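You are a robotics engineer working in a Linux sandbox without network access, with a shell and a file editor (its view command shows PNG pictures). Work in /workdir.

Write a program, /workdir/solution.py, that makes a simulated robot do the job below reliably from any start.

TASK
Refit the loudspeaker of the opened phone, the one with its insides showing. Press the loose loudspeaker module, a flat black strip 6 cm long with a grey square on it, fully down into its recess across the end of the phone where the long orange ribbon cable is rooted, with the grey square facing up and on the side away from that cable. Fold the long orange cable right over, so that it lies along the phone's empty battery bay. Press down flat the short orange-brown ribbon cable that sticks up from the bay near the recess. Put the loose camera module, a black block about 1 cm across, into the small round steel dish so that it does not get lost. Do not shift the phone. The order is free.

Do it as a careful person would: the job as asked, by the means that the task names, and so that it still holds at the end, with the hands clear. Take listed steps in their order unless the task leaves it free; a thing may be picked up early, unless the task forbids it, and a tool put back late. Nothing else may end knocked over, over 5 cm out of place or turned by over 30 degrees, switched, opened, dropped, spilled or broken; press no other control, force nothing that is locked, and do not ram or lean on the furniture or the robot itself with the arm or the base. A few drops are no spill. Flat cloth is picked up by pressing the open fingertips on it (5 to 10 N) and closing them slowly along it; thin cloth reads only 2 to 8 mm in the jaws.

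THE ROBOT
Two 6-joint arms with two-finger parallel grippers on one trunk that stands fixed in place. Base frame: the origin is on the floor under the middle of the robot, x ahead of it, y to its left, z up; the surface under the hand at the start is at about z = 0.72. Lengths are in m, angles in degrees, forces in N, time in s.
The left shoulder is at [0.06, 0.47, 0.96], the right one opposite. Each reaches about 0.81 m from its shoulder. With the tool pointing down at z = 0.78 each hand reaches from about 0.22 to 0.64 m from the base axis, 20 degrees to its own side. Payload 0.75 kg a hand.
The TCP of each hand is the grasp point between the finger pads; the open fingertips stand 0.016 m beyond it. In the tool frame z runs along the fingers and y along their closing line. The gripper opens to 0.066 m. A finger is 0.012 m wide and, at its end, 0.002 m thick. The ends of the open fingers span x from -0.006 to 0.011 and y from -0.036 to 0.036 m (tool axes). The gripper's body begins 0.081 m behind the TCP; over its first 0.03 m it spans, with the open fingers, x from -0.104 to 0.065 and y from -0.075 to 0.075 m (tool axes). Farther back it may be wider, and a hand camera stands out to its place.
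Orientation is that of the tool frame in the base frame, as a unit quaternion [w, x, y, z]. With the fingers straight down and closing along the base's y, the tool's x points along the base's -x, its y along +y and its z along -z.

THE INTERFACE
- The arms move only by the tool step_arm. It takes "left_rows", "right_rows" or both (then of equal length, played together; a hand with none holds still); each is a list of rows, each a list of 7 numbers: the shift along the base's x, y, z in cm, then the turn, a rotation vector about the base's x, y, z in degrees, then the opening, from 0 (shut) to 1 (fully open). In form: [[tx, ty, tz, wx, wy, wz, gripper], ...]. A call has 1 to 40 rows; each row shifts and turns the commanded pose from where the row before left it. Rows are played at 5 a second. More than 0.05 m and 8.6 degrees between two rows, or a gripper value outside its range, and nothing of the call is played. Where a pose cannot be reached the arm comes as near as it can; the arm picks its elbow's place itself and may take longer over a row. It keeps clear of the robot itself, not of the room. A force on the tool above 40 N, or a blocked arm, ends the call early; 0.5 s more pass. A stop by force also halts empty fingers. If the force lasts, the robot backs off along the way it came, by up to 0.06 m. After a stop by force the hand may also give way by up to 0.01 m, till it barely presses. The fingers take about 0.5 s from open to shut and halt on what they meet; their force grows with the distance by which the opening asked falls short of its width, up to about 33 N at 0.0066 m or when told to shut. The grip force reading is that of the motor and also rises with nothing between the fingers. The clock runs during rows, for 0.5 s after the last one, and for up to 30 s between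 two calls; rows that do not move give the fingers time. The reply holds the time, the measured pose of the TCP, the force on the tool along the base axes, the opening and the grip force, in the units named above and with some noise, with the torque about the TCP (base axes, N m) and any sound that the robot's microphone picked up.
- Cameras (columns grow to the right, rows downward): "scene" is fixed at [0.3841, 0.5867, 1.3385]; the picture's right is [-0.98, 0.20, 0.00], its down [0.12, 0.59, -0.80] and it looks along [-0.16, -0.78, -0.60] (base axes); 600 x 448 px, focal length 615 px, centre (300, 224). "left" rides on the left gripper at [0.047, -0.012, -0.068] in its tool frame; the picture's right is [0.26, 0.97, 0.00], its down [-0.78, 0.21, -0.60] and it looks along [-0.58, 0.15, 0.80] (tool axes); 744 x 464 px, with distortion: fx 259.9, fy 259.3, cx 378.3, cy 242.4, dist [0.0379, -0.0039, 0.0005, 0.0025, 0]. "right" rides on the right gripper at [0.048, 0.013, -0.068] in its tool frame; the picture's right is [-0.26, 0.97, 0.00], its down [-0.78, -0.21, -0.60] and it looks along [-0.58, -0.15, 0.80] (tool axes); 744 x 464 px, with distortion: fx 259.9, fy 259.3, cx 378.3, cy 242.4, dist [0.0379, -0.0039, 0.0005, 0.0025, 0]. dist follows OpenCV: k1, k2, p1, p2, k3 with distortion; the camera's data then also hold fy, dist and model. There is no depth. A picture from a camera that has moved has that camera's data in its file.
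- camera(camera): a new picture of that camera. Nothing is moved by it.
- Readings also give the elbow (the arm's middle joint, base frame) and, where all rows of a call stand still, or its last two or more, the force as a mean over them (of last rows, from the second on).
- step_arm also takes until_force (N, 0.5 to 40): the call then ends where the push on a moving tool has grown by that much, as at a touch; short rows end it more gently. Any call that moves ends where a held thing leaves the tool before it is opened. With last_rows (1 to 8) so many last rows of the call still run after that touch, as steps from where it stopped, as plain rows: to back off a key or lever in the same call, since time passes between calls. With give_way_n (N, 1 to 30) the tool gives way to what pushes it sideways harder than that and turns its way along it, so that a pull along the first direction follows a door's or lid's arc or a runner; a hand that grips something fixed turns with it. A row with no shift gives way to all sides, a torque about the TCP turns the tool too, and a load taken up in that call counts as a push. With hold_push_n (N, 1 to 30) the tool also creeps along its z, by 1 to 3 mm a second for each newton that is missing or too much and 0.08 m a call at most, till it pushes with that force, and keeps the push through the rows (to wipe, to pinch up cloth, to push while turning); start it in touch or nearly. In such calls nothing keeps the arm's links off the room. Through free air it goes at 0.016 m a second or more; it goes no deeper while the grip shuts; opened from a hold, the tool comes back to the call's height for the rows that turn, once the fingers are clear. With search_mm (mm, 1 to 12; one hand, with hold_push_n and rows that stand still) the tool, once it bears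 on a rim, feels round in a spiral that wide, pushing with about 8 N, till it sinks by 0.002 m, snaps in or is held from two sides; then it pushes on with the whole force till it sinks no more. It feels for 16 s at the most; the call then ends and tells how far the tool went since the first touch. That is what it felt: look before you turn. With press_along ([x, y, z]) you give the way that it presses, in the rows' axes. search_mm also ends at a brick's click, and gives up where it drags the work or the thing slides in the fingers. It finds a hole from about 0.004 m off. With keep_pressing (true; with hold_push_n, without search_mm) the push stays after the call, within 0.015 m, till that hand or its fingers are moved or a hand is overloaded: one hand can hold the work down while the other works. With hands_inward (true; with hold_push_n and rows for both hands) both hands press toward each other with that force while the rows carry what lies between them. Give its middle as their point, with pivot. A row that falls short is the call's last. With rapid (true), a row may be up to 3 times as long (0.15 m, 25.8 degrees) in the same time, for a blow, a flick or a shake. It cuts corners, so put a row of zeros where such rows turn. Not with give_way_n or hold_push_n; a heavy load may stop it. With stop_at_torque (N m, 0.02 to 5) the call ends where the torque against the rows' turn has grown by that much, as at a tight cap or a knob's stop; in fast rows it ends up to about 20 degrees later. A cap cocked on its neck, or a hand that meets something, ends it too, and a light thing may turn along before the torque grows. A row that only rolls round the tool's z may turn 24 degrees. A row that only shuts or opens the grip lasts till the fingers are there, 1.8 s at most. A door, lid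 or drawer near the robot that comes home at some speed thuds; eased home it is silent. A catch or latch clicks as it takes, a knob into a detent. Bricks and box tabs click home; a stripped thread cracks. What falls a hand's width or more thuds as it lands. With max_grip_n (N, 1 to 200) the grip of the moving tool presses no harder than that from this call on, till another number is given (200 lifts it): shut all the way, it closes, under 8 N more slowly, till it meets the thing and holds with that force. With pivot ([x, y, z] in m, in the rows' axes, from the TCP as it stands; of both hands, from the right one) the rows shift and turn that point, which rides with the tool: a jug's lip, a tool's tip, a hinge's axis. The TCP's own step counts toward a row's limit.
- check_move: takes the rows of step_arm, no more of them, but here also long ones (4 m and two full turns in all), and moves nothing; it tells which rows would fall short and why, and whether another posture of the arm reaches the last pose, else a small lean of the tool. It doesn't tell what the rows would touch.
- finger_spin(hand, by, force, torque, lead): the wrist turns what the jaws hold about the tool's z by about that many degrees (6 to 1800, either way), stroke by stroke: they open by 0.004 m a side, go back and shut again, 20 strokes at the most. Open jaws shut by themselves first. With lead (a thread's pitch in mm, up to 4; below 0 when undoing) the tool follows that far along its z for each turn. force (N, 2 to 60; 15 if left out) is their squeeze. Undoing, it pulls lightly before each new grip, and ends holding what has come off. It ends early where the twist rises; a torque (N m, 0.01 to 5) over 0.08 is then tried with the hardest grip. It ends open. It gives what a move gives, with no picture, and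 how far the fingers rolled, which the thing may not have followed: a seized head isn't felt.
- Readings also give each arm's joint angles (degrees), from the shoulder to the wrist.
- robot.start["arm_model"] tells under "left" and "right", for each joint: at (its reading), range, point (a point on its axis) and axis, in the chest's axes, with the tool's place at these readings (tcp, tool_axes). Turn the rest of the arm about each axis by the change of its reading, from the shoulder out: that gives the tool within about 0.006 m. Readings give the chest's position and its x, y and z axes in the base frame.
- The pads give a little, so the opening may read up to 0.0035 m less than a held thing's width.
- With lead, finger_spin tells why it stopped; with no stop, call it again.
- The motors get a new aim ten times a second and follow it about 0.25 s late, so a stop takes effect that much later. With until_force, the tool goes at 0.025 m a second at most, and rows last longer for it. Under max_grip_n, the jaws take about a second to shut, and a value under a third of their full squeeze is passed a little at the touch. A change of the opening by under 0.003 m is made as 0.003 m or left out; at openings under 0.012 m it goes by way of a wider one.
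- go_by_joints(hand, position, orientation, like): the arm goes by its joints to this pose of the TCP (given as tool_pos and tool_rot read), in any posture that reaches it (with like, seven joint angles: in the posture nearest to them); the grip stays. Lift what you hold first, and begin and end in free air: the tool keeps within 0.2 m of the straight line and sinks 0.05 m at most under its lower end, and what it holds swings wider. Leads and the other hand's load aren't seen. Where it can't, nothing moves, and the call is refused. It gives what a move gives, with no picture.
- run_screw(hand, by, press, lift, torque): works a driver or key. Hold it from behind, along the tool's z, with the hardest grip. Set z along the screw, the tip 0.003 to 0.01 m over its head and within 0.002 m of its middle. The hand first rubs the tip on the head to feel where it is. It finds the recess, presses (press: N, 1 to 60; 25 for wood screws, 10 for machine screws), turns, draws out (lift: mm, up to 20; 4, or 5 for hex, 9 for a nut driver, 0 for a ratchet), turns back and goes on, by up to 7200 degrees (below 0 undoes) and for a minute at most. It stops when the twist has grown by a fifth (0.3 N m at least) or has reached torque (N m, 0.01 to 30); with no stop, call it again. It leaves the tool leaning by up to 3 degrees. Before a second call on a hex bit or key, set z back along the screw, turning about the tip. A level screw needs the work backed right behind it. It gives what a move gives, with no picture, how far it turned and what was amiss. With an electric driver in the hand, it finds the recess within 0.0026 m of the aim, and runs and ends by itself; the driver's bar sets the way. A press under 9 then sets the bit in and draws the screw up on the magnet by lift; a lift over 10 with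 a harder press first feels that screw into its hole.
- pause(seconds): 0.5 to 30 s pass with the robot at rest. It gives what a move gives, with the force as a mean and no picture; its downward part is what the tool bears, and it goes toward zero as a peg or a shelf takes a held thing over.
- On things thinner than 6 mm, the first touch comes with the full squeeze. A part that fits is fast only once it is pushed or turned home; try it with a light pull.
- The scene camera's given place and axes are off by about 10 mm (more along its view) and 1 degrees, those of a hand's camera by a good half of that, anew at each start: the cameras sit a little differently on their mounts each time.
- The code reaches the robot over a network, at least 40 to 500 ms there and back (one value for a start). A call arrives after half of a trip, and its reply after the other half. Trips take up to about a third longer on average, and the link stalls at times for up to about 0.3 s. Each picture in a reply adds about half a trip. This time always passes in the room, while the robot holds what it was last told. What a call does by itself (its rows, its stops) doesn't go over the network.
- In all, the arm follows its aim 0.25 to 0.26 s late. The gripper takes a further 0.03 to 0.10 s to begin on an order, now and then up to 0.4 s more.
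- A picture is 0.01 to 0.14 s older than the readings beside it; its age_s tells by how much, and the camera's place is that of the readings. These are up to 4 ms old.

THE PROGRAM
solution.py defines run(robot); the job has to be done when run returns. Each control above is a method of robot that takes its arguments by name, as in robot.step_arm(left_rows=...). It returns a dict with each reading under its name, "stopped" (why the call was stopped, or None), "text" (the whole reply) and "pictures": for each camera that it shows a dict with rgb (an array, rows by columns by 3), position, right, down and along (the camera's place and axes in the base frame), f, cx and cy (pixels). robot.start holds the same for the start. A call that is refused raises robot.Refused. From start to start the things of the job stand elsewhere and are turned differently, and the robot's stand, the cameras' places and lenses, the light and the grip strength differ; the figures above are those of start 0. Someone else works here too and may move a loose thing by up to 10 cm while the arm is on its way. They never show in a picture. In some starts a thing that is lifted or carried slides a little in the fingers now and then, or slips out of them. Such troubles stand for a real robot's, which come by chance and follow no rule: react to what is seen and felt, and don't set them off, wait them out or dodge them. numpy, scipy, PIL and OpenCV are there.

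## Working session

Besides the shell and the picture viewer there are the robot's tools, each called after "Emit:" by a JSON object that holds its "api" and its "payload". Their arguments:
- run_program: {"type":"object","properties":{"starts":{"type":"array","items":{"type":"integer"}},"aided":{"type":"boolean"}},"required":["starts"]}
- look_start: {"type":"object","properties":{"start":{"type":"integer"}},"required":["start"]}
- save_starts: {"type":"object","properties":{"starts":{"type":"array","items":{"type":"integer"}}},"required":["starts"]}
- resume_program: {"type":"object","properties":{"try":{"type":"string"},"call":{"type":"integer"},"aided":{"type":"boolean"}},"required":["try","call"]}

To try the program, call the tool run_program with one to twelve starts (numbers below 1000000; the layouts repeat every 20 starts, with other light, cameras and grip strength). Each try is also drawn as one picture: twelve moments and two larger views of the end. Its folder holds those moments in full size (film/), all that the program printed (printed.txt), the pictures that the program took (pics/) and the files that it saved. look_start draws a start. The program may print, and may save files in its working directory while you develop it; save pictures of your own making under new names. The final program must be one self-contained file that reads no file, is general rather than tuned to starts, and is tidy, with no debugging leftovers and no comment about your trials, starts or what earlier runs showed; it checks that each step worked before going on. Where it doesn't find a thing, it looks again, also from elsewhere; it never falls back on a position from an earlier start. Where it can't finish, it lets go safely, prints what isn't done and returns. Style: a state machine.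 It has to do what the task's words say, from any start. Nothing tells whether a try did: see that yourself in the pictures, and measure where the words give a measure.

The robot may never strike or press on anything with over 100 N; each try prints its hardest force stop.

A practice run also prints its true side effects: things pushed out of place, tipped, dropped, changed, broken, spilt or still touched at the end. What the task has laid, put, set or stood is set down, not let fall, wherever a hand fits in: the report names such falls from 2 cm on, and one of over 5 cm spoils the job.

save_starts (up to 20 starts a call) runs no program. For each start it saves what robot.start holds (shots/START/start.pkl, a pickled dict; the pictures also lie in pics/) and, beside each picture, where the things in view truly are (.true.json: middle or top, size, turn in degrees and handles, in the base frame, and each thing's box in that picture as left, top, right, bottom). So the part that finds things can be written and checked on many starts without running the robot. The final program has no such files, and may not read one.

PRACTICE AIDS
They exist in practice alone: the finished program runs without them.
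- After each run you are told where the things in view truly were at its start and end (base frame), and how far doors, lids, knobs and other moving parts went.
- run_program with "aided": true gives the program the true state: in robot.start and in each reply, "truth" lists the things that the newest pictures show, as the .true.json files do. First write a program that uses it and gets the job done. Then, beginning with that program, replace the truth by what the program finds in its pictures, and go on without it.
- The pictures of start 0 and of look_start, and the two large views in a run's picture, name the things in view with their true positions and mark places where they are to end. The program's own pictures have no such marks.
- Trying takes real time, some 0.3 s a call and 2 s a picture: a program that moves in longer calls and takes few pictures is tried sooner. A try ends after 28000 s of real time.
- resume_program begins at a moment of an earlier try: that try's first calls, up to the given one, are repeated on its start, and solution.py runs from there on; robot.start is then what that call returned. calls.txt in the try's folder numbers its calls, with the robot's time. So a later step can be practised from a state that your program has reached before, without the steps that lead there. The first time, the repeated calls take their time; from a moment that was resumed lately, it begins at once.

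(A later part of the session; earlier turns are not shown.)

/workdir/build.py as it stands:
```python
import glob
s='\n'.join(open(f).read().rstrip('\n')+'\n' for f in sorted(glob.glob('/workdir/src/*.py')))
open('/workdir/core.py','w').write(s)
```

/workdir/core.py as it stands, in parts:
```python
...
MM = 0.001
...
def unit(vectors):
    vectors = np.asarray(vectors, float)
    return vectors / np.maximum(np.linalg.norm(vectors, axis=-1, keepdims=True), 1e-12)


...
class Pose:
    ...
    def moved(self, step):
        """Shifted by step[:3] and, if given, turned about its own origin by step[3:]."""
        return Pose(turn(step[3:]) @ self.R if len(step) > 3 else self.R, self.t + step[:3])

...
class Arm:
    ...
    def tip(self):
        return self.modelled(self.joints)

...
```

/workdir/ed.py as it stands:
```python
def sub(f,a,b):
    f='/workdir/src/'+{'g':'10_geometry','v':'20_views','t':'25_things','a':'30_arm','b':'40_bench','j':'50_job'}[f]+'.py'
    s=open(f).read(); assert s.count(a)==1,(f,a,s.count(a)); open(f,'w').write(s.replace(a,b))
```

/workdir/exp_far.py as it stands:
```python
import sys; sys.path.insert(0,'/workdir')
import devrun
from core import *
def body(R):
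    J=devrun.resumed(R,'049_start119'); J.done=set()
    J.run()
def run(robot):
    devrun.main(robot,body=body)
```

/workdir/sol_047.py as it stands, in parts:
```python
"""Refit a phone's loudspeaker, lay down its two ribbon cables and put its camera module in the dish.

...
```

```bash
cd /workdir && cp sol_047.py solution.py
f(){ awk '/SETUP DONE/{s=1} /== check_speaker/{if(s) exit} s' runs/052_start$1/log.txt | grep -v "phone\|cable\|clutter\|== check_mod" | awk '/== pick_module/{m=1} m' | cut -c1-120 | sed 's/np.float64//; s/array//; s/camera module//' ; }
echo 59; f 59 | sed -n 7,24p; echo 79; f 79 | sed -n 1,22p; f 79 | grep -v "^\[\|^ " | sort | uniq -c; echo 60; f 60 | grep "dark\|:" | head; echo 58; f 58 | grep "dark\|:"
```

```text
59
[104]   plan None
[111]   locate  3 (([590.9, -12.1, 720. ]), (-95.0))
[111]   plan None
[111]   plan None
[111]   plan ('right', [(-155, -40), (-155, -40)])
[113]   spot  [590.6 -13.  720. ] -100.0
pick_module: the  needs another approach
[113] == pick_module t=269
[113]   plan None
[119]   locate  3 (([590.8, -12.2, 720. ]), (-100.0))
[119]   plan None
[119]   plan None
[119]   plan ('right', [(-130, -40), (-130, -40)])
[121]   spot  [590.8 -13.1 720. ] -100.0
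[124]   spot  [590.5 -13.7 720. ] -100.0
[128]   touch [-0.1  0.5 -0.3] [-24.5 -18.6  10.2]
   [call 129 truth] mod=(0.591, -0.011, 0.722, -134.0, 2)
   [call 130 truth] mod=(0.589, -0.013, 0.733, -134.0, 2)
79
[106] == pick_module t=221
[106]   plan ('right', [(82, 25), (90, 25)])
[108]   locate  1 (([588.1, -10.7, 720. ]), (-98.0))
[108]   spot  [588.1 -10.7 720. ] -98.2
pick_module: the  has been moved
[108] == pick_module t=230
[108]   plan None
[115]   locate  3 (([588.4, -11.9, 720. ]), (-104.0))
[115]   plan None
[115]   plan ('right', [(-134, -40), (-134, -40)])
[117]   spot  [587.2 -11.3 720. ] -96.0
[119]   spot  [585.7 -13.1 720. ] -112.0
[123]   touch [-0.6  0.2 -1.3] [-17.7 -16.6  10.8]
   [call 124 truth] mod=(0.592, -0.002, 0.722, -101.0, 0)
[126]   released
pick_module: the fingers did not close on the  alone
[126] == recover t=284
[129]   plan ('right', [(15, 5)])
[132]   spot dish [ 552.9 -109.9  720.7] -0.0
[134]   spot dish [ 553.3 -109.7  720.1] 0.0
[134]   dark spot 0
[134]   plan ('right', [(-165, -10)])
      1 pick_module: the  has been moved
      1 pick_module: the fingers did not close on the  alone
     10 pick_module: the place is out of reach
60
pick_module: the  is not where it was
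[110]   dark spot 0
[116]   dark spot 0
[147]   dark spot 18
[153]   dark spot 56
58
[125]   dark spot 87
```

```bash
cd /workdir && cp exp_far.py solution.py && diff sol_047.py core.py | grep "^>" | cut -c3- | head -110
```

```text
DISH_RADIUS, DISH_FLOOR, DISH_FLOOR_RADIUS = 35 * MM, 1.5 * MM, 21 * MM
DISH_OUTLINE = [DISH_RADIUS / MM * turn(Z * k * np.pi / 18)[:2, 0] for k in range(36)]
DISH = Shape("dish", [(DISH_OUTLINE, 16.0, -1)],
    grid = Grid(dish.moved(Z * (DISH_FLOOR + 2 * MM)), DISH_RADIUS, DISH_RADIUS, 0.5 * MM)
FARTHEST_LEAN = np.radians(35)  # the hand clears the table at this lean only with the fingertips a little above it
def stances(point):
    """Fingertip poses at this point, from all sides."""
    return [stance(point, heading, lean)
            for heading in np.radians(np.arange(0, 360, 15)) for lean in (*LEANS, FARTHEST_LEAN)]


        """The share of these points of the table that are not known to be bare and open from above."""
        if self.places[DISH]:
            bare &= np.linalg.norm(points - self.places[DISH].t, axis=-1) > DISH_RADIUS
    def crowding(self, shape, spots):
        """How cluttered the room is that a thing and the fingers around it would need at each of these spots."""
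        radius = np.hypot(*shape.tops[:, :2].T).max() + 0.018
        around = radius / 5 * np.array([(x, y, 0) for x in range(-5, 6) for y in range(-5, 6) if np.hypot(x, y) <= 5])
        return self.cluttered(spots[:, None] + around)

        """Ways to grip a thing on the table, as (cost, fingertip pose), at these quarter turns from its heading.

        Even quarters close across the thing, odd ones along its length, and fractions on its corners.
        """
                cost = 4 * clutter + 0.5 * abs(wrapped(quarter, 2)) + 4 * abs(wrapped(quarter, 1))
                ways += [(cost + self.hindrance(tip), tip) for tip in tips]
    def close_in(self, shape, arm, tip):
        """Bring the open fingers close over a thing; gives their planned pose on it, put right by two looks."""
        self.come_over(arm, tip, self.opening_for(shape, tip))
        tip = self.confirm(shape, tip)
        arm.go(hover(tip, TABLE + 0.03), 0.015, 2 * MM)
        return self.confirm(shape, tip)

        grasp = self.close_in(shape, arm, grasp)
    def bring_closer(self, shape, grips, goal):
        place = level(self.places[shape])
        grips = [(cost, grasp) for cost, grasp in grips if self.choose([Option(0, [grasp])], spare=SPARE / 5)]
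                 for spot, clutter in zip(spots, self.crowding(shape, spots)) if clutter < 0.05]
DRAG = 0.045                # how far it is drawn along the table in one go
        """The fingertips' poses in the dish, as (cost, pose): on its floor or, if it is far, low over its near side."""
        ways = []
        for tip in stances(level(self.find(DISH)).t + Z * DISH_FLOOR):
            for short in (0, 14 * MM, 22 * MM) if abs(tip.R[2, 0]) > 0.4 else (0,):
                pose = tip.moved(short * (0.6 * Z - unit(tip.R[:, 2] * (1, 1, 0))))
                ways.append((self.hindrance(pose) + 200 * short, pose))
        return ways
            self.bring_closer(MODULE, self.grips(MODULE, np.arange(24) / 6), self.places[DISH])
            return self.shift_speaker

    def shift_speaker(self):
        """Lay it where it can be taken by its ends."""
        grips = self.grips(SPEAKER)
        if self.choose(Option(cost, [grasp]) for cost, grasp in grips) is None:
            return self.drag_speaker
        self.bring_closer(SPEAKER, grips, self.places[PHONE])
        return self.next_part

    def drag_speaker(self):
        """It lies too far out for any grip: draw it toward the arm, with the shut fingers pressed on its top."""
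        place = level(self.places[SPEAKER])
        tops = place @ [(x * MM, 0, SPEAKER.height) for x in (-24, 0, 24)]
        arm, (tip,) = self.insist(Option(self.hindrance(tip), [tip]) for top in tops for tip in stances(top))
        inward, swerves = unit((arm.rest.t - place.t) * (1, 1, 0)), np.radians(np.arange(-45, 46, 15))
        shifts = DRAG * np.array([turn(Z * swerve) @ inward for swerve in swerves])
        shift = shifts[(self.crowding(SPEAKER, place.t + shifts) + 0.05 * swerves ** 2).argmin()]
        tip = self.close_in(SPEAKER, arm, tip)
        arm.set_opening(0)
        arm.go(tip.moved(Z * 8 * MM), 0.008, 0.7 * MM)
        arm.touch_down(tip)
        arm.follow([tip.moved(share * shift - Z * 0.01) for share in (0.1, 1)], 4 * MM, free=False)
        arm.lift_off()
        self.rise()
        self.places[SPEAKER] = place.moved(shift)
        return self.next_part
```

Emit:
{"api": "resume_program", "payload": {"try": "048_start119", "call": 132}}

```text
start 119: the program ran to its end; ended at 663 s after 218 calls; force stops 0; side effects: none; picture: runs/053_start119/film.png
truly, at the start (base frame, m): old loudspeaker module middle [0.537, -0.05, 0.722], turned -90.0 degrees; phone speaker seat top [0.392, -0.128, 0.722], turned -92.0 degrees; wide orange flat cable middle [0.425, -0.125, 0.742], turned to 60.0 degrees (shut 0.0, open 180.0); short brown flat cable middle [0.371, -0.102, 0.738], turned to 52.0 degrees (shut 0.0, open 100.0); front camera module middle [0.522, -0.015, 0.722], turned -98.0 degrees; steel screw dish middle [0.549, -0.111, 0.728], turned 103.0 degrees; perforated tweezer leaf middle [0.391, 0.107, 0.726], turned to 1.7 degrees (shut 0.0, open 2.0); precision screwdriver middle [0.438, 0.094, 0.726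], turned -37.0 degrees; fine tweezers middle [0.393, 0.075, 0.724], turned 1.0 degrees; fine tweezer leaf middle [0.385, 0.068, 0.724], turned to 8.2 degrees (shut 0.0, open 8.0); perforated tweezers middle [0.383, 0.112, 0.723], turned 147.0 degrees; ribbed pry tool middle [0.401, 0.135, 0.724], turned 171.0 degrees; swivel cap middle [0.485, 0.059, 0.728], turned to 0.0 degrees (shut 0.0, open 360.0); sim eject pin middle [0.467, 0.106, 0.72], turned -90.0 degrees; navy tin lid middle [0.499, 0.183, 0.736], turned -90.0 degrees; old blue toothbrush middle [0.397, 0.204, 0.727], turned -90.0 degrees
truly, at the end (base frame, m): old loudspeaker module middle [0.393, -0.128, 0.724], turned -92.0 degrees; phone speaker seat top [0.392, -0.128, 0.722], turned -92.0 degrees; wide orange flat cable middle [0.421, -0.099, 0.727], turned to 180.0 degrees (shut 0.0, open 180.0); short brown flat cable middle [0.371, -0.094, 0.723], turned to -0.0 degrees (shut 0.0, open 100.0); front camera module middle [0.551, -0.108, 0.726], turned -90.0 degrees; steel screw dish middle [0.549, -0.111, 0.728], turned 103.0 degrees; screen cleaner spray trigger middle [0.509, 0.375, 0.9], turned to -0.0 degrees (shut 0.0, open 20.0); screen cleaner spray middle [0.54, 0.375, 0.832], turned 0.0 degrees; ports drawer middle [0.599, -0.433, 0.839], slid to 0.0 (shut 0.0, open 0.105); old blue toothbrush middle [0.397, 0.204, 0.727], turned -90.0 degrees; old phone battery middle [0.458, -0.216, 0.722], turned -136.0 degrees; old phone battery pull tab middle [0.486, -0.244, 0.722], turned to -9.0 degrees (shut -9.0, open 180.0); brackets drawer middle [0.599, -0.433, 0.788], slid to 0.0 (shut 0.0, open 0.105); ribbed pry tool middle [0.401, 0.135, 0.724], turned 171.0 degrees; black pry card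 middle [0.489, 0.183, 0.72], turned -90.0 degrees; old phone battery lead middle [0.48, -0.165, 0.723], turned to -0.1 degrees (shut -10.0, open 170.0)
truly, parts that move: wide orange flat cable turns from 0 (shut) to 180 (open) degrees: 60 at the start, 60 to 180 on the way, 180 at the end; short brown flat cable turns from 0 (shut) to 100 (open) degrees: 52 at the start, -0 to 52 on the way, -0 at the end; perforated tweezer leaf turns from 0 (shut) to 2 (open) degrees: 1.7 at the start, 1.7 to 1.7 on the way, 1.7 at the end; fine tweezer leaf turns from 0 (shut) to 8 (open) degrees: 8.2 at the start, 8.2 to 8.2 on the way, 8.2 at the end; swivel cap turns from 0 (shut) to 360 (open) degrees: 0 at the start, 0 to 0 on the way, 0 at the end; screen cleaner spray trigger turns from 0 (shut) to 20 (open) degrees: -0 at the start, -0 to -0 on the way, -0 at the end; ports drawer slides from 0 (shut) to 105 (open) mm: 0 at the start, 0 to 0 on the way, 0 at the end; old phone battery pull tab turns from -9 (shut) to 180 (open) degrees: -9 at the start, -9 to -9 on the way, -9 at the end
```

```bash
cd /workdir && python3 - <<'E'
from ed import sub
sub('j','''            for short in (0, 14 * MM, 22 * MM) if abs(tip.R[2, 0]) > 0.4 else (0,):
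                pose = tip.moved(short * (0.6 * Z - unit(tip.R[:, 2] * (1, 1, 0))))
''','''            outward, slanted = unit(tip.R[:, 2] * (1, 1, 0)), abs(tip.R[2, 0]) > 0.4
            for short in (0, 14 * MM, 22 * MM) if slanted else (0,):
                pose = tip.moved(short * (0.6 * Z - outward))
''')
E
python3 build.py && awk 'length>120' core.py; cp core.py solution.py && cp core.py sol_054.py && python3 -c "import solution; print('ok')"
```

```text
ok
```

Emit:
{"api": "run_program", "payload": {"starts": [120,121,122,123,124,125,126,127,128,129,130,131]}}

```text
start 120: the program ran to its end; ended at 431 s after 198 calls; force stops 0; side effects: none; picture: runs/054_start120/film.png
truly, at the start (base frame, m): old loudspeaker module middle [0.437, 0.05, 0.722], turned -90.0 degrees; phone speaker seat top [0.292, -0.028, 0.722], turned -92.0 degrees; wide orange flat cable middle [0.325, -0.025, 0.742], turned to 60.0 degrees (shut 0.0, open 180.0); short brown flat cable middle [0.271, -0.002, 0.738], turned to 52.0 degrees (shut 0.0, open 100.0); front camera module middle [0.499, 0.002, 0.722], turned -49.0 degrees; steel screw dish middle [0.471, -0.061, 0.728], turned -14.0 degrees; swivel cap middle [0.385, 0.159, 0.728], turned to 0.0 degrees (shut 0.0, open 360.0); white pry card middle [0.419, 0.163, 0.72], turned -90.0 degrees; precision screwdriver middle [0.338, 0.194, 0.726], turned -37.0 degrees; small steel bracket middle [0.392, 0.07, 0.72], turned -90.0 degrees; blue flux box middle [0.461, 0.244, 0.75], turned -46.0 degrees; sim eject pin middle [0.367, 0.206, 0.72], turned -90.0 degrees; solder paste box middle [0.428, 0.264, 0.738], turned -115.0 degrees; fine tweezer leaf middle [0.285, 0.168, 0.724], turned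 to 8.2 degrees (shut 0.0, open 8.0); fine tweezers middle [0.293, 0.175, 0.724], turned 1.0 degrees; wide cable plug middle [0.339, -0.061, 0.791], turned to -11.0 degrees (shut -25.0, open 1.0)
truly, at the end (base frame, m): old loudspeaker module middle [0.293, -0.029, 0.724], turned -91.0 degrees; phone speaker seat top [0.292, -0.029, 0.722], turned -92.0 degrees; wide orange flat cable middle [0.322, 0.0, 0.727], turned to 180.0 degrees (shut 0.0, open 180.0); short brown flat cable middle [0.271, 0.005, 0.723], turned to -0.0 degrees (shut 0.0, open 100.0); front camera module middle [0.469, -0.058, 0.726], turned -45.0 degrees; steel screw dish middle [0.472, -0.062, 0.728], turned -14.0 degrees; small parts cabinet middle [0.495, -0.42, 0.798], turned 90.0 degrees; navy tin lid middle [0.399, 0.283, 0.736], turned -90.0 degrees; amber heat tape roll middle [0.433, 0.308, 0.74], turned -90.0 degrees; solder paste box middle [0.428, 0.264, 0.738], turned -115.0 degrees; clear parts tub middle [0.46, 0.298, 0.75], turned -46.0 degrees; blue flux box middle [0.461, 0.244, 0.75], turned -46.0 degrees; old blue toothbrush middle [0.297, 0.304, 0.727], turned -90.0 degrees; black pry card middle [0.389, 0.283, 0.72], turned -90.0 degrees; ribbed pry tool middle [0.301, 0.235, 0.724], turned 171.0 degrees; scrap drawer middle [0.499, -0.333, 0.737], slid to 0.0 (shut 0.0, open 0.105)
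truly, parts that move: wide orange flat cable turns from 0 (shut) to 180 (open) degrees: 60 at the start, 60 to 180 on the way, 180 at the end; short brown flat cable turns from 0 (shut) to 100 (open) degrees: 52 at the start, -0 to 52 on the way, -0 at the end; swivel cap turns from 0 (shut) to 360 (open) degrees: 0 at the start, 0 to 0 on the way, 0 at the end; fine tweezer leaf turns from 0 (shut) to 8 (open) degrees: 8.2 at the start, 8.2 to 8.2 on the way, 8.2 at the end; wide cable plug turns from -25 (shut) to 1 (open) degrees: -11 at the start, -11 to -3.3 on the way, -3.3 at the end; wide cable middle turns from -25 (shut) to 1 (open) degrees: -7.1 at the start, -7.1 to 1 on the way, 1 at the end; old phone battery lead turns from -10 (shut) to 170 (open) degrees: -0.1 at the start, -0.1 to -0.1 on the way, -0.1 at the end; new phone battery pull tab turns from -9 (shut) to 180 (open) degrees: -9 at the start, -9 to -9 on the way, -9 at the end
All done.

start 121: the program ran to its end; ended at 441 s after 211 calls; force stops 0; side effects: none; picture: runs/054_start121/film.png
truly, at the start (base frame, m): old loudspeaker module middle [0.487, 0.05, 0.722], turned -90.0 degrees; phone speaker seat top [0.342, -0.028, 0.722], turned -92.0 degrees; wide orange flat cable middle [0.375, -0.025, 0.742], turned to 60.0 degrees (shut 0.0, open 180.0); short brown flat cable middle [0.321, -0.002, 0.738], turned to 52.0 degrees (shut 0.0, open 100.0); front camera module middle [0.427, 0.03, 0.722], turned -126.0 degrees; steel screw dish middle [0.546, -0.02, 0.728], turned 23.0 degrees; wide cable plug middle [0.389, -0.062, 0.791], turned to -11.0 degrees (shut -25.0, open 1.0); wide cable middle middle [0.382, -0.042, 0.768], turned to -7.1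 degrees (shut -25.0, open 1.0); ports drawer middle [0.549, -0.333, 0.839], slid to 0.0 (shut 0.0, open 0.105); old phone battery pull tab middle [0.436, -0.144, 0.722], turned to -9.0 degrees (shut -9.0, open 180.0); old phone battery middle [0.408, -0.116, 0.722], turned -136.0 degrees; fine tweezer leaf middle [0.335, 0.168, 0.724], turned to 8.2 degrees (shut 0.0, open 8.0); fine tweezers middle [0.343, 0.175, 0.724], turned 1.0 degrees; old phone battery lead middle [0.43, -0.065, 0.723], turned to -0.1 degrees (shut -10.0, open 170.0); perforated tweezer leaf middle [0.341, 0.207, 0.726], turned to 1.7 degrees (shut 0.0, open 2.0); perforated tweezers middle [0.333, 0.212, 0.723], turned 147.0 degrees
truly, at the end (base frame, m): old loudspeaker module middle [0.342, -0.027, 0.724], turned -92.0 degrees; phone speaker seat top [0.342, -0.028, 0.722], turned -92.0 degrees; wide orange flat cable middle [0.371, 0.001, 0.727], turned to 180.0 degrees (shut 0.0, open 180.0); short brown flat cable middle [0.321, 0.006, 0.723], turned to -0.0 degrees (shut 0.0, open 100.0); front camera module middle [0.547, -0.02, 0.726], turned -136.0 degrees; steel screw dish middle [0.546, -0.02, 0.728], turned 23.0 degrees; ports drawer middle [0.549, -0.333, 0.839], slid to 0.0 (shut 0.0, open 0.105); brackets drawer middle [0.549, -0.333, 0.788], slid to 0.0 (shut 0.0, open 0.105); small parts cabinet middle [0.545, -0.42, 0.798], turned 90.0 degrees; old blue toothbrush middle [0.347, 0.304, 0.727], turned -90.0 degrees; ribbed pry tool middle [0.351, 0.235, 0.724], turned 171.0 degrees; clear parts tub middle [0.51, 0.298, 0.75], turned -46.0 degrees; perforated tweezer leaf middle [0.341, 0.207, 0.726], turned to 1.7 degrees (shut 0.0, open 2.0); perforated tweezers middle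 [0.333, 0.212, 0.723], turned 147.0 degrees; precision screwdriver middle [0.389, 0.194, 0.726], turned -37.0 degrees; sim eject pin middle [0.417, 0.206, 0.72], turned -90.0 degrees
truly, parts that move: wide orange flat cable turns from 0 (shut) to 180 (open) degrees: 60 at the start, 60 to 180 on the way, 180 at the end; short brown flat cable turns from 0 (shut) to 100 (open) degrees: 52 at the start, -0 to 52 on the way, -0 at the end; wide cable plug turns from -25 (shut) to 1 (open) degrees: -11 at the start, -11 to -3.3 on the way, -3.3 at the end; wide cable middle turns from -25 (shut) to 1 (open) degrees: -7.1 at the start, -7.1 to 1 on the way, 1 at the end; ports drawer slides from 0 (shut) to 105 (open) mm: 0 at the start, 0 to 0 on the way, 0 at the end; old phone battery pull tab turns from -9 (shut) to 180 (open) degrees: -9 at the start, -9 to -9 on the way, -9 at the end; fine tweezer leaf turns from 0 (shut) to 8 (open) degrees: 8.2 at the start, 8.2 to 8.2 on the way, 8.2 at the end; old phone battery lead turns from -10 (shut) to 170 (open) degrees: -0.1 at the start, -0.1 to -0.1 on the way, -0.1 at the end
All done.

start 122: the program ran to its end; ended at 515 s after 251 calls; force stops 0; side effects: none; picture: runs/054_start122/film.png
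truly, at the start (base frame, m): old loudspeaker module middle [0.537, 0.1, 0.722], turned -90.0 degrees; phone speaker seat top [0.392, 0.022, 0.722], turned -92.0 degrees; wide orange flat cable middle [0.425, 0.025, 0.742], turned to 60.0 degrees (shut 0.0, open 180.0); short brown flat cable middle [0.371, 0.048, 0.738], turned to 52.0 degrees (shut 0.0, open 100.0); front camera module middle [0.556, 0.136, 0.722], turned 135.0 degrees; steel screw dish middle [0.544, -0.03, 0.728], turned 0.0 degrees; perforated tweezer leaf middle [0.391, 0.257, 0.726], turned to 1.7 degrees (shut 0.0, open 2.0); perforated tweezers middle [0.383, 0.262, 0.723], turned 147.0 degrees; ribbed pry tool middle [0.401, 0.285, 0.724], turned 171.0 degrees; fine tweezers middle [0.393, 0.225, 0.724], turned 1.0 degrees; precision screwdriver middle [0.439, 0.244, 0.726], turned -37.0 degrees; fine tweezer leaf middle [0.385, 0.218, 0.724], turned to 8.2 degrees (shut 0.0, open 8.0); wide cable plug middle [0.439, -0.012, 0.791], turned to -11.0 degrees (shut -25.0, open 1.0); sim eject pin middle [0.467, 0.256, 0.72], turned -90.0 degrees; old blue toothbrush middle [0.397, 0.354, 0.727], turned -90.0 degrees; swivel cap middle [0.485, 0.208, 0.728], turned to 0.0 degrees (shut 0.0, open 360.0)
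truly, at the end (base frame, m): old loudspeaker module middle [0.393, 0.021, 0.724], turned -91.0 degrees; phone speaker seat top [0.392, 0.022, 0.722], turned -92.0 degrees; wide orange flat cable middle [0.421, 0.051, 0.727], turned to 180.0 degrees (shut 0.0, open 180.0); short brown flat cable middle [0.371, 0.056, 0.723], turned to -0.0 degrees (shut 0.0, open 100.0); front camera module middle [0.547, -0.032, 0.726], turned 153.0 degrees; steel screw dish middle [0.544, -0.03, 0.728], turned 0.0 degrees; screen cleaner spray trigger middle [0.509, 0.525, 0.9], turned to -0.0 degrees (shut 0.0, open 20.0); old blue toothbrush middle [0.397, 0.354, 0.727], turned -90.0 degrees; ribbed pry tool middle [0.401, 0.285, 0.724], turned 171.0 degrees; perforated tweezer leaf middle [0.391, 0.257, 0.726], turned to 1.7 degrees (shut 0.0, open 2.0); perforated tweezers middle [0.383, 0.262, 0.723], turned 147.0 degrees; fine tweezers middle [0.393, 0.225, 0.724], turned 1.0 degrees; navy tin lid middle [0.499, 0.333, 0.736], turned -90.0 degrees; fine tweezer leaf middle [0.385, 0.218, 0.724], turned to 8.2 degrees (shut 0.0, open 8.0); precision screwdriver middle [0.439, 0.244, 0.726], turned -37.0 degrees; small parts cabinet middle [0.595, -0.37, 0.798], turned 90.0 degrees
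truly, parts that move: wide orange flat cable turns from 0 (shut) to 180 (open) degrees: 60 at the start, 60 to 180 on the way, 180 at the end; short brown flat cable turns from 0 (shut) to 100 (open) degrees: 52 at the start, -0 to 52 on the way, -0 at the end; perforated tweezer leaf turns from 0 (shut) to 2 (open) degrees: 1.7 at the start, 1.7 to 1.7 on the way, 1.7 at the end; fine tweezer leaf turns from 0 (shut) to 8 (open) degrees: 8.2 at the start, 8.2 to 8.2 on the way, 8.2 at the end; wide cable plug turns from -25 (shut) to 1 (open) degrees: -11 at the start, -11 to -3.3 on the way, -3.3 at the end; swivel cap turns from 0 (shut) to 360 (open) degrees: 0 at the start, 0 to 0 on the way, 0 at the end; screen cleaner spray trigger turns from 0 (shut) to 20 (open) degrees: -0 at the start, -0 to -0 on the way, -0 at the end; wide cable middle turns from -25 (shut) to 1 (open) degrees: -7.1 at the start, -7.1 to 1 on the way, 1 at the end
insert_speaker: the left arm did not get there: stopped in row 15 (left hand): the held thing left the tool; the commanded pose is now the measured one
All done.

start 123: the program ran to its end; ended at 348 s after 174 calls; force stops 0; side effects: none; picture: runs/054_start123/film.png
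truly, at the start (base frame, m): old loudspeaker module middle [0.487, -0.05, 0.722], turned -90.0 degrees; phone speaker seat top [0.342, -0.128, 0.722], turned -92.0 degrees; wide orange flat cable middle [0.375, -0.125, 0.742], turned to 60.0 degrees (shut 0.0, open 180.0); short brown flat cable middle [0.321, -0.102, 0.738], turned to 52.0 degrees (shut 0.0, open 100.0); front camera module middle [0.532, -0.003, 0.722], turned -30.0 degrees; steel screw dish middle [0.523, -0.245, 0.728], turned -177.0 degrees; wide cable plug middle [0.389, -0.161, 0.791], turned to -11.0 degrees (shut -25.0, open 1.0); ports drawer middle [0.549, -0.433, 0.839], slid to 0.0 (shut 0.0, open 0.105); old phone battery pull tab middle [0.436, -0.244, 0.722], turned to -9.0 degrees (shut -9.0, open 180.0); old phone battery middle [0.408, -0.216, 0.722], turned -136.0 degrees; brackets drawer middle [0.549, -0.433, 0.788], slid to 0.0 (shut 0.0, open 0.105); wide cable middle middle [0.382, -0.142, 0.768], turned to -7.1 degrees (shut -25.0, open 1.0); old phone battery lead middle [0.43, -0.165, 0.723], turned to -0.1 degrees (shut -10.0, open 170.0); fine tweezers middle [0.343, 0.075, 0.724], turned 1.0 degrees; fine tweezer leaf middle [0.335, 0.068, 0.724], turned to 8.2 degrees (shut 0.0, open 8.0); perforated tweezer leaf middle [0.341, 0.107, 0.726], turned to 1.7 degrees (shut 0.0, open 2.0)
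truly, at the end (base frame, m): old loudspeaker module middle [0.343, -0.128, 0.724], turned -91.0 degrees; phone speaker seat top [0.342, -0.128, 0.722], turned -92.0 degrees; wide orange flat cable middle [0.371, -0.099, 0.727], turned to 180.0 degrees (shut 0.0, open 180.0); short brown flat cable middle [0.321, -0.094, 0.723], turned to -0.0 degrees (shut 0.0, open 100.0); front camera module middle [0.526, -0.247, 0.726], turned -165.0 degrees; steel screw dish middle [0.524, -0.244, 0.728], turned -177.0 degrees; ports drawer middle [0.549, -0.433, 0.839], slid to 0.0 (shut 0.0, open 0.105); old phone battery pull tab middle [0.436, -0.244, 0.722], turned to -9.0 degrees (shut -9.0, open 180.0); old phone battery middle [0.408, -0.216, 0.722], turned -136.0 degrees; brackets drawer middle [0.549, -0.433, 0.788], slid to 0.0 (shut 0.0, open 0.105); old blue toothbrush middle [0.347, 0.204, 0.727], turned -90.0 degrees; stickers box middle [0.523, 0.243, 0.754], turned -45.0 degrees; amber heat tape roll middle [0.483, 0.208, 0.74], turned -90.0 degrees; navy tin lid middle [0.449, 0.183, 0.736], turned -90.0 degrees; clear parts tub middle [0.51, 0.198, 0.75], turned -46.0 degrees; black pry card middle [0.439, 0.183, 0.72], turned -90.0 degrees
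truly, parts that move: wide orange flat cable turns from 0 (shut) to 180 (open) degrees: 60 at the start, 60 to 180 on the way, 180 at the end; short brown flat cable turns from 0 (shut) to 100 (open) degrees: 52 at the start, -0 to 52 on the way, -0 at the end; wide cable plug turns from -25 (shut) to 1 (open) degrees: -11 at the start, -11 to -3.3 on the way, -3.3 at the end; ports drawer slides from 0 (shut) to 105 (open) mm: 0 at the start, 0 to 0 on the way, 0 at the end; old phone battery pull tab turns from -9 (shut) to 180 (open) degrees: -9 at the start, -9 to -9 on the way, -9 at the end; brackets drawer slides from 0 (shut) to 105 (open) mm: 0 at the start, 0 to 0 on the way, 0 at the end; wide cable middle turns from -25 (shut) to 1 (open) degrees: -7.1 at the start, -7.1 to 1 on the way, 1 at the end; old phone battery lead turns from -10 (shut) to 170 (open) degrees: -0.1 at the start, -0.1 to -0.1 on the way, -0.1 at the end
All done.

start 124: the program ran to its end; ended at 475 s after 208 calls; force stops 0; side effects: none; picture: runs/054_start124/film.png
truly, at the start (base frame, m): old loudspeaker module middle [0.437, 0.15, 0.722], turned -90.0 degrees; phone speaker seat top [0.292, 0.072, 0.722], turned -92.0 degrees; wide orange flat cable middle [0.325, 0.075, 0.742], turned to 60.0 degrees (shut 0.0, open 180.0); short brown flat cable middle [0.271, 0.098, 0.738], turned to 52.0 degrees (shut 0.0, open 100.0); front camera module middle [0.432, 0.029, 0.722], turned -114.0 degrees; steel screw dish middle [0.505, 0.014, 0.728], turned 37.0 degrees; blue flux box middle [0.461, 0.344, 0.75], turned -46.0 degrees; wipes box middle [0.502, 0.405, 0.761], turned -47.0 degrees; solder paste box middle [0.428, 0.363, 0.738],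 turned -115.0 degrees; clear parts tub middle [0.46, 0.398, 0.75], turned -46.0 degrees; black port tester middle [0.502, 0.405, 0.736], turned -44.0 degrees; stickers box middle [0.473, 0.442, 0.754], turned -45.0 degrees; amber heat tape roll middle [0.433, 0.408, 0.74], turned -90.0 degrees; wide cable plug middle [0.339, 0.039, 0.791], turned to -11.0 degrees (shut -25.0, open 1.0); white pry card middle [0.419, 0.263, 0.72], turned -90.0 degrees; navy tin lid middle [0.399, 0.383, 0.736], turned -90.0 degrees
truly, at the end (base frame, m): old loudspeaker module middle [0.293, 0.072, 0.724], turned -92.0 degrees; phone speaker seat top [0.292, 0.072, 0.722], turned -92.0 degrees; wide orange flat cable middle [0.321, 0.101, 0.727], turned to 180.0 degrees (shut 0.0, open 180.0); short brown flat cable middle [0.271, 0.106, 0.723], turned to -0.0 degrees (shut 0.0, open 100.0); front camera module middle [0.506, 0.014, 0.726], turned -75.0 degrees; steel screw dish middle [0.504, 0.013, 0.728], turned 37.0 degrees; small parts cabinet middle [0.495, -0.32, 0.798], turned 90.0 degrees; blue flux box middle [0.461, 0.344, 0.75], turned -46.0 degrees; navy tin lid middle [0.399, 0.383, 0.736], turned -90.0 degrees; solder paste box middle [0.428, 0.363, 0.738], turned -115.0 degrees; precision screwdriver middle [0.339, 0.294, 0.726], turned -37.0 degrees; swivel cap middle [0.385, 0.258, 0.728], turned to 0.0 degrees (shut 0.0, open 360.0); sim eject pin middle [0.367, 0.306, 0.72], turned -90.0 degrees; ribbed pry tool middle [0.301, 0.335, 0.724], turned 171.0 degrees; amber heat tape roll middle [0.433, 0.408, 0.74], turned -90.0 degrees; perforated tweezer leaf middle [0.291, 0.307, 0.726], turned to 1.7 degrees (shut 0.0, open 2.0)
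truly, parts that move: wide orange flat cable turns from 0 (shut) to 180 (open) degrees: 60 at the start, 60 to 180 on the way, 180 at the end; short brown flat cable turns from 0 (shut) to 100 (open) degrees: 52 at the start, -0 to 52 on the way, -0 at the end; wide cable plug turns from -25 (shut) to 1 (open) degrees: -11 at the start, -11 to -3.3 on the way, -3.3 at the end; wide cable middle turns from -25 (shut) to 1 (open) degrees: -7.1 at the start, -7.1 to 1 on the way, 1 at the end; old phone battery pull tab turns from -9 (shut) to 180 (open) degrees: -9 at the start, -9 to -9 on the way, -9 at the end; swivel cap turns from 0 (shut) to 360 (open) degrees: 0 at the start, 0 to 0 on the way, 0 at the end; old phone battery lead turns from -10 (shut) to 170 (open) degrees: -0.1 at the start, -0.1 to -0.1 on the way, -0.1 at the end; new phone battery pull tab turns from -9 (shut) to 180 (open) degrees: -9 at the start, -9 to -9 on the way, -9 at the end
All done.

start 125: the program ran to its end; ended at 479 s after 182 calls; force stops 0; side effects: none; picture: runs/054_start125/film.png
truly, at the start (base frame, m): old loudspeaker module middle [0.437, 0.05, 0.722], turned -90.0 degrees; phone speaker seat top [0.292, -0.028, 0.722], turned -92.0 degrees; wide orange flat cable middle [0.325, -0.025, 0.742], turned to 60.0 degrees (shut 0.0, open 180.0); short brown flat cable middle [0.271, -0.002, 0.738], turned to 52.0 degrees (shut 0.0, open 100.0); front camera module middle [0.498, 0.033, 0.722], turned -122.0 degrees; steel screw dish middle [0.518, -0.062, 0.728], turned 79.0 degrees; swivel cap middle [0.385, 0.159, 0.728], turned to 0.0 degrees (shut 0.0, open 360.0); blue flux box middle [0.461, 0.244, 0.75], turned -46.0 degrees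; precision screwdriver middle [0.338, 0.194, 0.726], turned -37.0 degrees; white pry card middle [0.419, 0.163, 0.72], turned -90.0 degrees; sim eject pin middle [0.367, 0.206, 0.72], turned -90.0 degrees; solder paste box middle [0.428, 0.264, 0.738], turned -115.0 degrees; small steel bracket middle [0.392, 0.07, 0.72], turned -90.0 degrees; navy tin lid middle [0.399, 0.283, 0.736], turned -90.0 degrees; fine tweezer leaf middle [0.285, 0.168, 0.724], turned to 8.2 degrees (shut 0.0, open 8.0); fine tweezers middle [0.293, 0.175, 0.724], turned 1.0 degrees
truly, at the end (base frame, m): old loudspeaker module middle [0.293, -0.029, 0.724], turned -92.0 degrees; phone speaker seat top [0.292, -0.028, 0.722], turned -92.0 degrees; wide orange flat cable middle [0.321, 0.001, 0.727], turned to 180.0 degrees (shut 0.0, open 180.0); short brown flat cable middle [0.271, 0.006, 0.723], turned to -0.0 degrees (shut 0.0, open 100.0); front camera module middle [0.52, -0.061, 0.726], turned -120.0 degrees; steel screw dish middle [0.517, -0.062, 0.728], turned 79.0 degrees; screen cleaner spray trigger middle [0.409, 0.475, 0.9], turned to -0.0 degrees (shut 0.0, open 20.0); ports drawer middle [0.499, -0.333, 0.839], slid to 0.0 (shut 0.0, open 0.105); small parts cabinet middle [0.495, -0.42, 0.798], turned 90.0 degrees; screen cleaner spray middle [0.44, 0.475, 0.832], turned 0.0 degrees; navy tin lid middle [0.399, 0.283, 0.736], turned -90.0 degrees; stickers box middle [0.473, 0.343, 0.754], turned -45.0 degrees; amber heat tape roll middle [0.433, 0.308, 0.74], turned -90.0 degrees; wipes box middle [0.502, 0.305, 0.761], turned -47.0 degrees; solder paste box middle [0.428, 0.264, 0.738], turned -115.0 degrees; clear parts tub middle [0.46, 0.298, 0.75], turned -46.0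 degrees
truly, parts that move: wide orange flat cable turns from 0 (shut) to 180 (open) degrees: 60 at the start, 60 to 180 on the way, 180 at the end; short brown flat cable turns from 0 (shut) to 100 (open) degrees: 52 at the start, -0 to 52 on the way, -0 at the end; swivel cap turns from 0 (shut) to 360 (open) degrees: 0 at the start, 0 to 0 on the way, 0 at the end; fine tweezer leaf turns from 0 (shut) to 8 (open) degrees: 8.2 at the start, 8.2 to 8.2 on the way, 8.2 at the end; screen cleaner spray trigger turns from 0 (shut) to 20 (open) degrees: -0 at the start, -0 to -0 on the way, -0 at the end; ports drawer slides from 0 (shut) to 105 (open) mm: 0 at the start, 0 to 0 on the way, 0 at the end; wide cable plug turns from -25 (shut) to 1 (open) degrees: -11 at the start, -11 to -3.3 on the way, -3.3 at the end; wide cable middle turns from -25 (shut) to 1 (open) degrees: -7.1 at the start, -7.1 to 1 on the way, 1 at the end
All done.

start 126: the program ran to its end; ended at 502 s after 209 calls; force stops 0; side effects: none; picture: runs/054_start126/film.png
truly, at the start (base frame, m): old loudspeaker module middle [0.437, 0.05, 0.722], turned -90.0 degrees; phone speaker seat top [0.292, -0.028, 0.722], turned -92.0 degrees; wide orange flat cable middle [0.325, -0.025, 0.742], turned to 60.0 degrees (shut 0.0, open 180.0); short brown flat cable middle [0.271, -0.002, 0.738], turned to 52.0 degrees (shut 0.0, open 100.0); front camera module middle [0.481, -0.086, 0.722], turned -17.0 degrees; steel screw dish middle [0.532, 0.048, 0.728], turned 58.0 degrees; wide cable plug middle [0.339, -0.061, 0.791], turned to -11.0 degrees (shut -25.0, open 1.0); wide cable middle middle [0.332, -0.042, 0.768], turned to -7.1 degrees (shut -25.0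, open 1.0); precision screwdriver middle [0.339, 0.194, 0.726], turned -37.0 degrees; fine tweezer leaf middle [0.285, 0.168, 0.724], turned to 8.2 degrees (shut 0.0, open 8.0); fine tweezers middle [0.293, 0.175, 0.724], turned 1.0 degrees; swivel cap middle [0.385, 0.158, 0.728], turned to 0.0 degrees (shut 0.0, open 360.0); perforated tweezer leaf middle [0.291, 0.207, 0.726], turned to 1.7 degrees (shut 0.0, open 2.0); old phone battery middle [0.358, -0.116, 0.722], turned -136.0 degrees; perforated tweezers middle [0.283, 0.212, 0.723], turned 147.0 degrees; ribbed pry tool middle [0.301, 0.235, 0.724], turned 171.0 degrees
truly, at the end (base frame, m): old loudspeaker module middle [0.293, -0.029, 0.724], turned -92.0 degrees; phone speaker seat top [0.292, -0.029, 0.722], turned -92.0 degrees; wide orange flat cable middle [0.321, 0.0, 0.727], turned to 180.0 degrees (shut 0.0, open 180.0); short brown flat cable middle [0.271, 0.005, 0.723], turned to -0.0 degrees (shut 0.0, open 100.0); front camera module middle [0.516, 0.043, 0.726], turned 44.0 degrees; steel screw dish middle [0.532, 0.048, 0.728], turned 58.0 degrees; ports drawer middle [0.499, -0.333, 0.839], slid to 0.0 (shut 0.0, open 0.105); brackets drawer middle [0.499, -0.333, 0.788], slid to 0.0 (shut 0.0, open 0.105); small parts cabinet middle [0.495, -0.42, 0.798], turned 90.0 degrees; navy tin lid middle [0.399, 0.283, 0.736], turned -90.0 degrees; stickers box middle [0.473, 0.342, 0.754], turned -45.0 degrees; amber heat tape roll middle [0.433, 0.308, 0.74], turned -90.0 degrees; wipes box middle [0.502, 0.305, 0.761], turned -47.0 degrees; solder paste box middle [0.428, 0.263, 0.738], turned -115.0 degrees; clear parts tub middle [0.46, 0.298, 0.75], turned -46.0 degrees; blue flux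 box middle [0.461, 0.244, 0.75], turned -46.0 degrees
truly, parts that move: wide orange flat cable turns from 0 (shut) to 180 (open) degrees: 60 at the start, 60 to 180 on the way, 180 at the end; short brown flat cable turns from 0 (shut) to 100 (open) degrees: 52 at the start, -0 to 52 on the way, -0 at the end; wide cable plug turns from -25 (shut) to 1 (open) degrees: -11 at the start, -11 to -3.3 on the way, -3.3 at the end; wide cable middle turns from -25 (shut) to 1 (open) degrees: -7.1 at the start, -7.1 to 1 on the way, 1 at the end; fine tweezer leaf turns from 0 (shut) to 8 (open) degrees: 8.2 at the start, 8.2 to 8.2 on the way, 8.2 at the end; swivel cap turns from 0 (shut) to 360 (open) degrees: 0 at the start, 0 to 0 on the way, 0 at the end; perforated tweezer leaf turns from 0 (shut) to 2 (open) degrees: 1.7 at the start, 1.7 to 1.7 on the way, 1.7 at the end; screen cleaner spray trigger turns from 0 (shut) to 20 (open) degrees: -0 at the start, -0 to -0 on the way, -0 at the end
All done.

start 127: the program ran to its end; ended at 537 s after 224 calls; force stops 0; side effects: none; picture: runs/054_start127/film.png
truly, at the start (base frame, m): old loudspeaker module middle [0.487, 0.05, 0.722], turned -90.0 degrees; phone speaker seat top [0.342, -0.028, 0.722], turned -92.0 degrees; wide orange flat cable middle [0.375, -0.025, 0.742], turned to 60.0 degrees (shut 0.0, open 180.0); short brown flat cable middle [0.321, -0.002, 0.738], turned to 52.0 degrees (shut 0.0, open 100.0); front camera module middle [0.415, 0.019, 0.722], turned 119.0 degrees; steel screw dish middle [0.524, -0.124, 0.728], turned 141.0 degrees; wide cable plug middle [0.389, -0.062, 0.791], turned to -11.0 degrees (shut -25.0, open 1.0); fine tweezer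 leaf middle [0.335, 0.168, 0.724], turned to 8.2 degrees (shut 0.0, open 8.0); fine tweezers middle [0.343, 0.175, 0.724], turned 1.0 degrees; perforated tweezer leaf middle [0.341, 0.207, 0.726], turned to 1.7 degrees (shut 0.0, open 2.0); perforated tweezers middle [0.333, 0.212, 0.723], turned 147.0 degrees; precision screwdriver middle [0.389, 0.194, 0.726], turned -37.0 degrees; wide cable middle middle [0.382, -0.042, 0.768], turned to -7.1 degrees (shut -25.0, open 1.0); ribbed pry tool middle [0.351, 0.235, 0.724], turned 171.0 degrees; swivel cap middle [0.435, 0.158, 0.728], turned to 0.0 degrees (shut 0.0, open 360.0); opened phone middle [0.346, 0.033, 0.724], turned -92.0 degrees
truly, at the end (base frame, m): old loudspeaker module middle [0.342, -0.028, 0.724], turned -91.0 degrees; phone speaker seat top [0.342, -0.028, 0.722], turned -92.0 degrees; wide orange flat cable middle [0.371, 0.001, 0.727], turned to 180.0 degrees (shut 0.0, open 180.0); short brown flat cable middle [0.321, 0.006, 0.723], turned to -0.0 degrees (shut 0.0, open 100.0); front camera module middle [0.527, -0.125, 0.726], turned 118.0 degrees; steel screw dish middle [0.524, -0.124, 0.728], turned 141.0 degrees; old blue toothbrush middle [0.347, 0.304, 0.727], turned -90.0 degrees; navy tin lid middle [0.449, 0.283, 0.736], turned -90.0 degrees; small parts cabinet middle [0.545, -0.42, 0.798], turned 90.0 degrees; brackets drawer middle [0.549, -0.333, 0.788], slid to 0.0 (shut 0.0, open 0.105); amber heat tape roll middle [0.483, 0.308, 0.74], turned -90.0 degrees; ribbed pry tool middle [0.351, 0.235, 0.724], turned 171.0 degrees; solder paste box middle [0.478, 0.263, 0.738], turned -115.0 degrees; black pry card middle [0.439, 0.283, 0.72], turned -90.0 degrees; clear parts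 tub middle [0.51, 0.298, 0.75], turned -46.0 degrees; blue flux box middle [0.511, 0.244, 0.75], turned -46.0 degrees
truly, parts that move: wide orange flat cable turns from 0 (shut) to 180 (open) degrees: 60 at the start, 60 to 180 on the way, 180 at the end; short brown flat cable turns from 0 (shut) to 100 (open) degrees: 52 at the start, -0 to 52 on the way, -0 at the end; wide cable plug turns from -25 (shut) to 1 (open) degrees: -11 at the start, -11 to -3.3 on the way, -3.3 at the end; fine tweezer leaf turns from 0 (shut) to 8 (open) degrees: 8.2 at the start, 8.2 to 8.2 on the way, 8.2 at the end; perforated tweezer leaf turns from 0 (shut) to 2 (open) degrees: 1.7 at the start, 1.7 to 1.7 on the way, 1.7 at the end; wide cable middle turns from -25 (shut) to 1 (open) degrees: -7.1 at the start, -7.1 to 1 on the way, 1 at the end; swivel cap turns from 0 (shut) to 360 (open) degrees: 0 at the start, 0 to 0 on the way, 0 at the end; brackets drawer slides from 0 (shut) to 105 (open) mm: 0 at the start, 0 to 0 on the way, 0 at the end
All done.

start 128: the program ran to its end; ended at 394 s after 181 calls; force stops 0; side effects: none; picture: runs/054_start128/film.png
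truly, at the start (base frame, m): old loudspeaker module middle [0.437, 0.15, 0.722], turned -90.0 degrees; phone speaker seat top [0.292, 0.072, 0.722], turned -92.0 degrees; wide orange flat cable middle [0.325, 0.075, 0.742], turned to 60.0 degrees (shut 0.0, open 180.0); short brown flat cable middle [0.271, 0.098, 0.738], turned to 52.0 degrees (shut 0.0, open 100.0); front camera module middle [0.37, 0.223, 0.722], turned -48.0 degrees; steel screw dish middle [0.512, 0.058, 0.728], turned 149.0 degrees; wide cable plug middle [0.339, 0.039, 0.791], turned to -11.0 degrees (shut -25.0, open 1.0); wide cable middle middle [0.332, 0.058, 0.768], turned to -7.1 degrees (shut -25.0, open 1.0); old phone battery middle [0.358, -0.016, 0.722], turned -136.0 degrees; old phone battery pull tab middle [0.386, -0.044, 0.722], turned to -9.0 degrees (shut -9.0, open 180.0); screen cleaner spray trigger middle [0.409, 0.575, 0.9], turned to -0.0 degrees (shut 0.0, open 20.0); blue flux box middle [0.461, 0.344, 0.75], turned -46.0 degrees; old phone battery lead middle [0.38, 0.035, 0.723], turned to -0.1 degrees (shut -10.0, open 170.0); wipes box middle [0.502, 0.405, 0.761], turned -47.0 degrees; solder paste box middle [0.428, 0.363, 0.738], turned -115.0 degrees; clear parts tub middle [0.46, 0.398, 0.75], turned -46.0 degrees
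truly, at the end (base frame, m): old loudspeaker module middle [0.293, 0.071, 0.724], turned -91.0 degrees; phone speaker seat top [0.292, 0.071, 0.722], turned -91.0 degrees; wide orange flat cable middle [0.322, 0.1, 0.727], turned to 180.0 degrees (shut 0.0, open 180.0); short brown flat cable middle [0.271, 0.105, 0.723], turned to -0.0 degrees (shut 0.0, open 100.0); front camera module middle [0.516, 0.058, 0.726], turned 165.0 degrees; steel screw dish middle [0.511, 0.059, 0.728], turned 149.0 degrees; small parts cabinet middle [0.495, -0.32, 0.798], turned 90.0 degrees; blue flux box middle [0.461, 0.344, 0.75], turned -46.0 degrees; navy tin lid middle [0.399, 0.383, 0.736], turned -90.0 degrees; solder paste box middle [0.428, 0.363, 0.738], turned -115.0 degrees; precision screwdriver middle [0.339, 0.294, 0.726], turned -37.0 degrees; swivel cap middle [0.385, 0.258, 0.728], turned to 0.0 degrees (shut 0.0, open 360.0); ribbed pry tool middle [0.301, 0.335, 0.724], turned 171.0 degrees; sim eject pin middle [0.367, 0.306, 0.72], turned -90.0 degrees; perforated tweezer leaf middle [0.291, 0.307, 0.726], turned to 1.7 degrees (shut 0.0, open 2.0); amber heat tape roll middle [0.433, 0.408, 0.74], turned -90.0 degrees
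truly, parts that move: wide orange flat cable turns from 0 (shut) to 180 (open) degrees: 60 at the start, 60 to 180 on the way, 180 at the end; short brown flat cable turns from 0 (shut) to 100 (open) degrees: 52 at the start, -0 to 52 on the way, -0 at the end; wide cable plug turns from -25 (shut) to 1 (open) degrees: -11 at the start, -11 to -3.3 on the way, -3.3 at the end; wide cable middle turns from -25 (shut) to 1 (open) degrees: -7.1 at the start, -7.1 to 1 on the way, 1 at the end; old phone battery pull tab turns from -9 (shut) to 180 (open) degrees: -9 at the start, -9 to -9 on the way, -9 at the end; screen cleaner spray trigger turns from 0 (shut) to 20 (open) degrees: -0 at the start, -0 to -0 on the way, -0 at the end; old phone battery lead turns from -10 (shut) to 170 (open) degrees: -0.1 at the start, -0.1 to -0.1 on the way, -0.1 at the end; swivel cap turns from 0 (shut) to 360 (open) degrees: 0 at the start, 0 to 0 on the way, 0 at the end
All done.

start 129: the program ran to its end; ended at 372 s after 199 calls; force stops 0; side effects: none; picture: runs/054_start129/film.png
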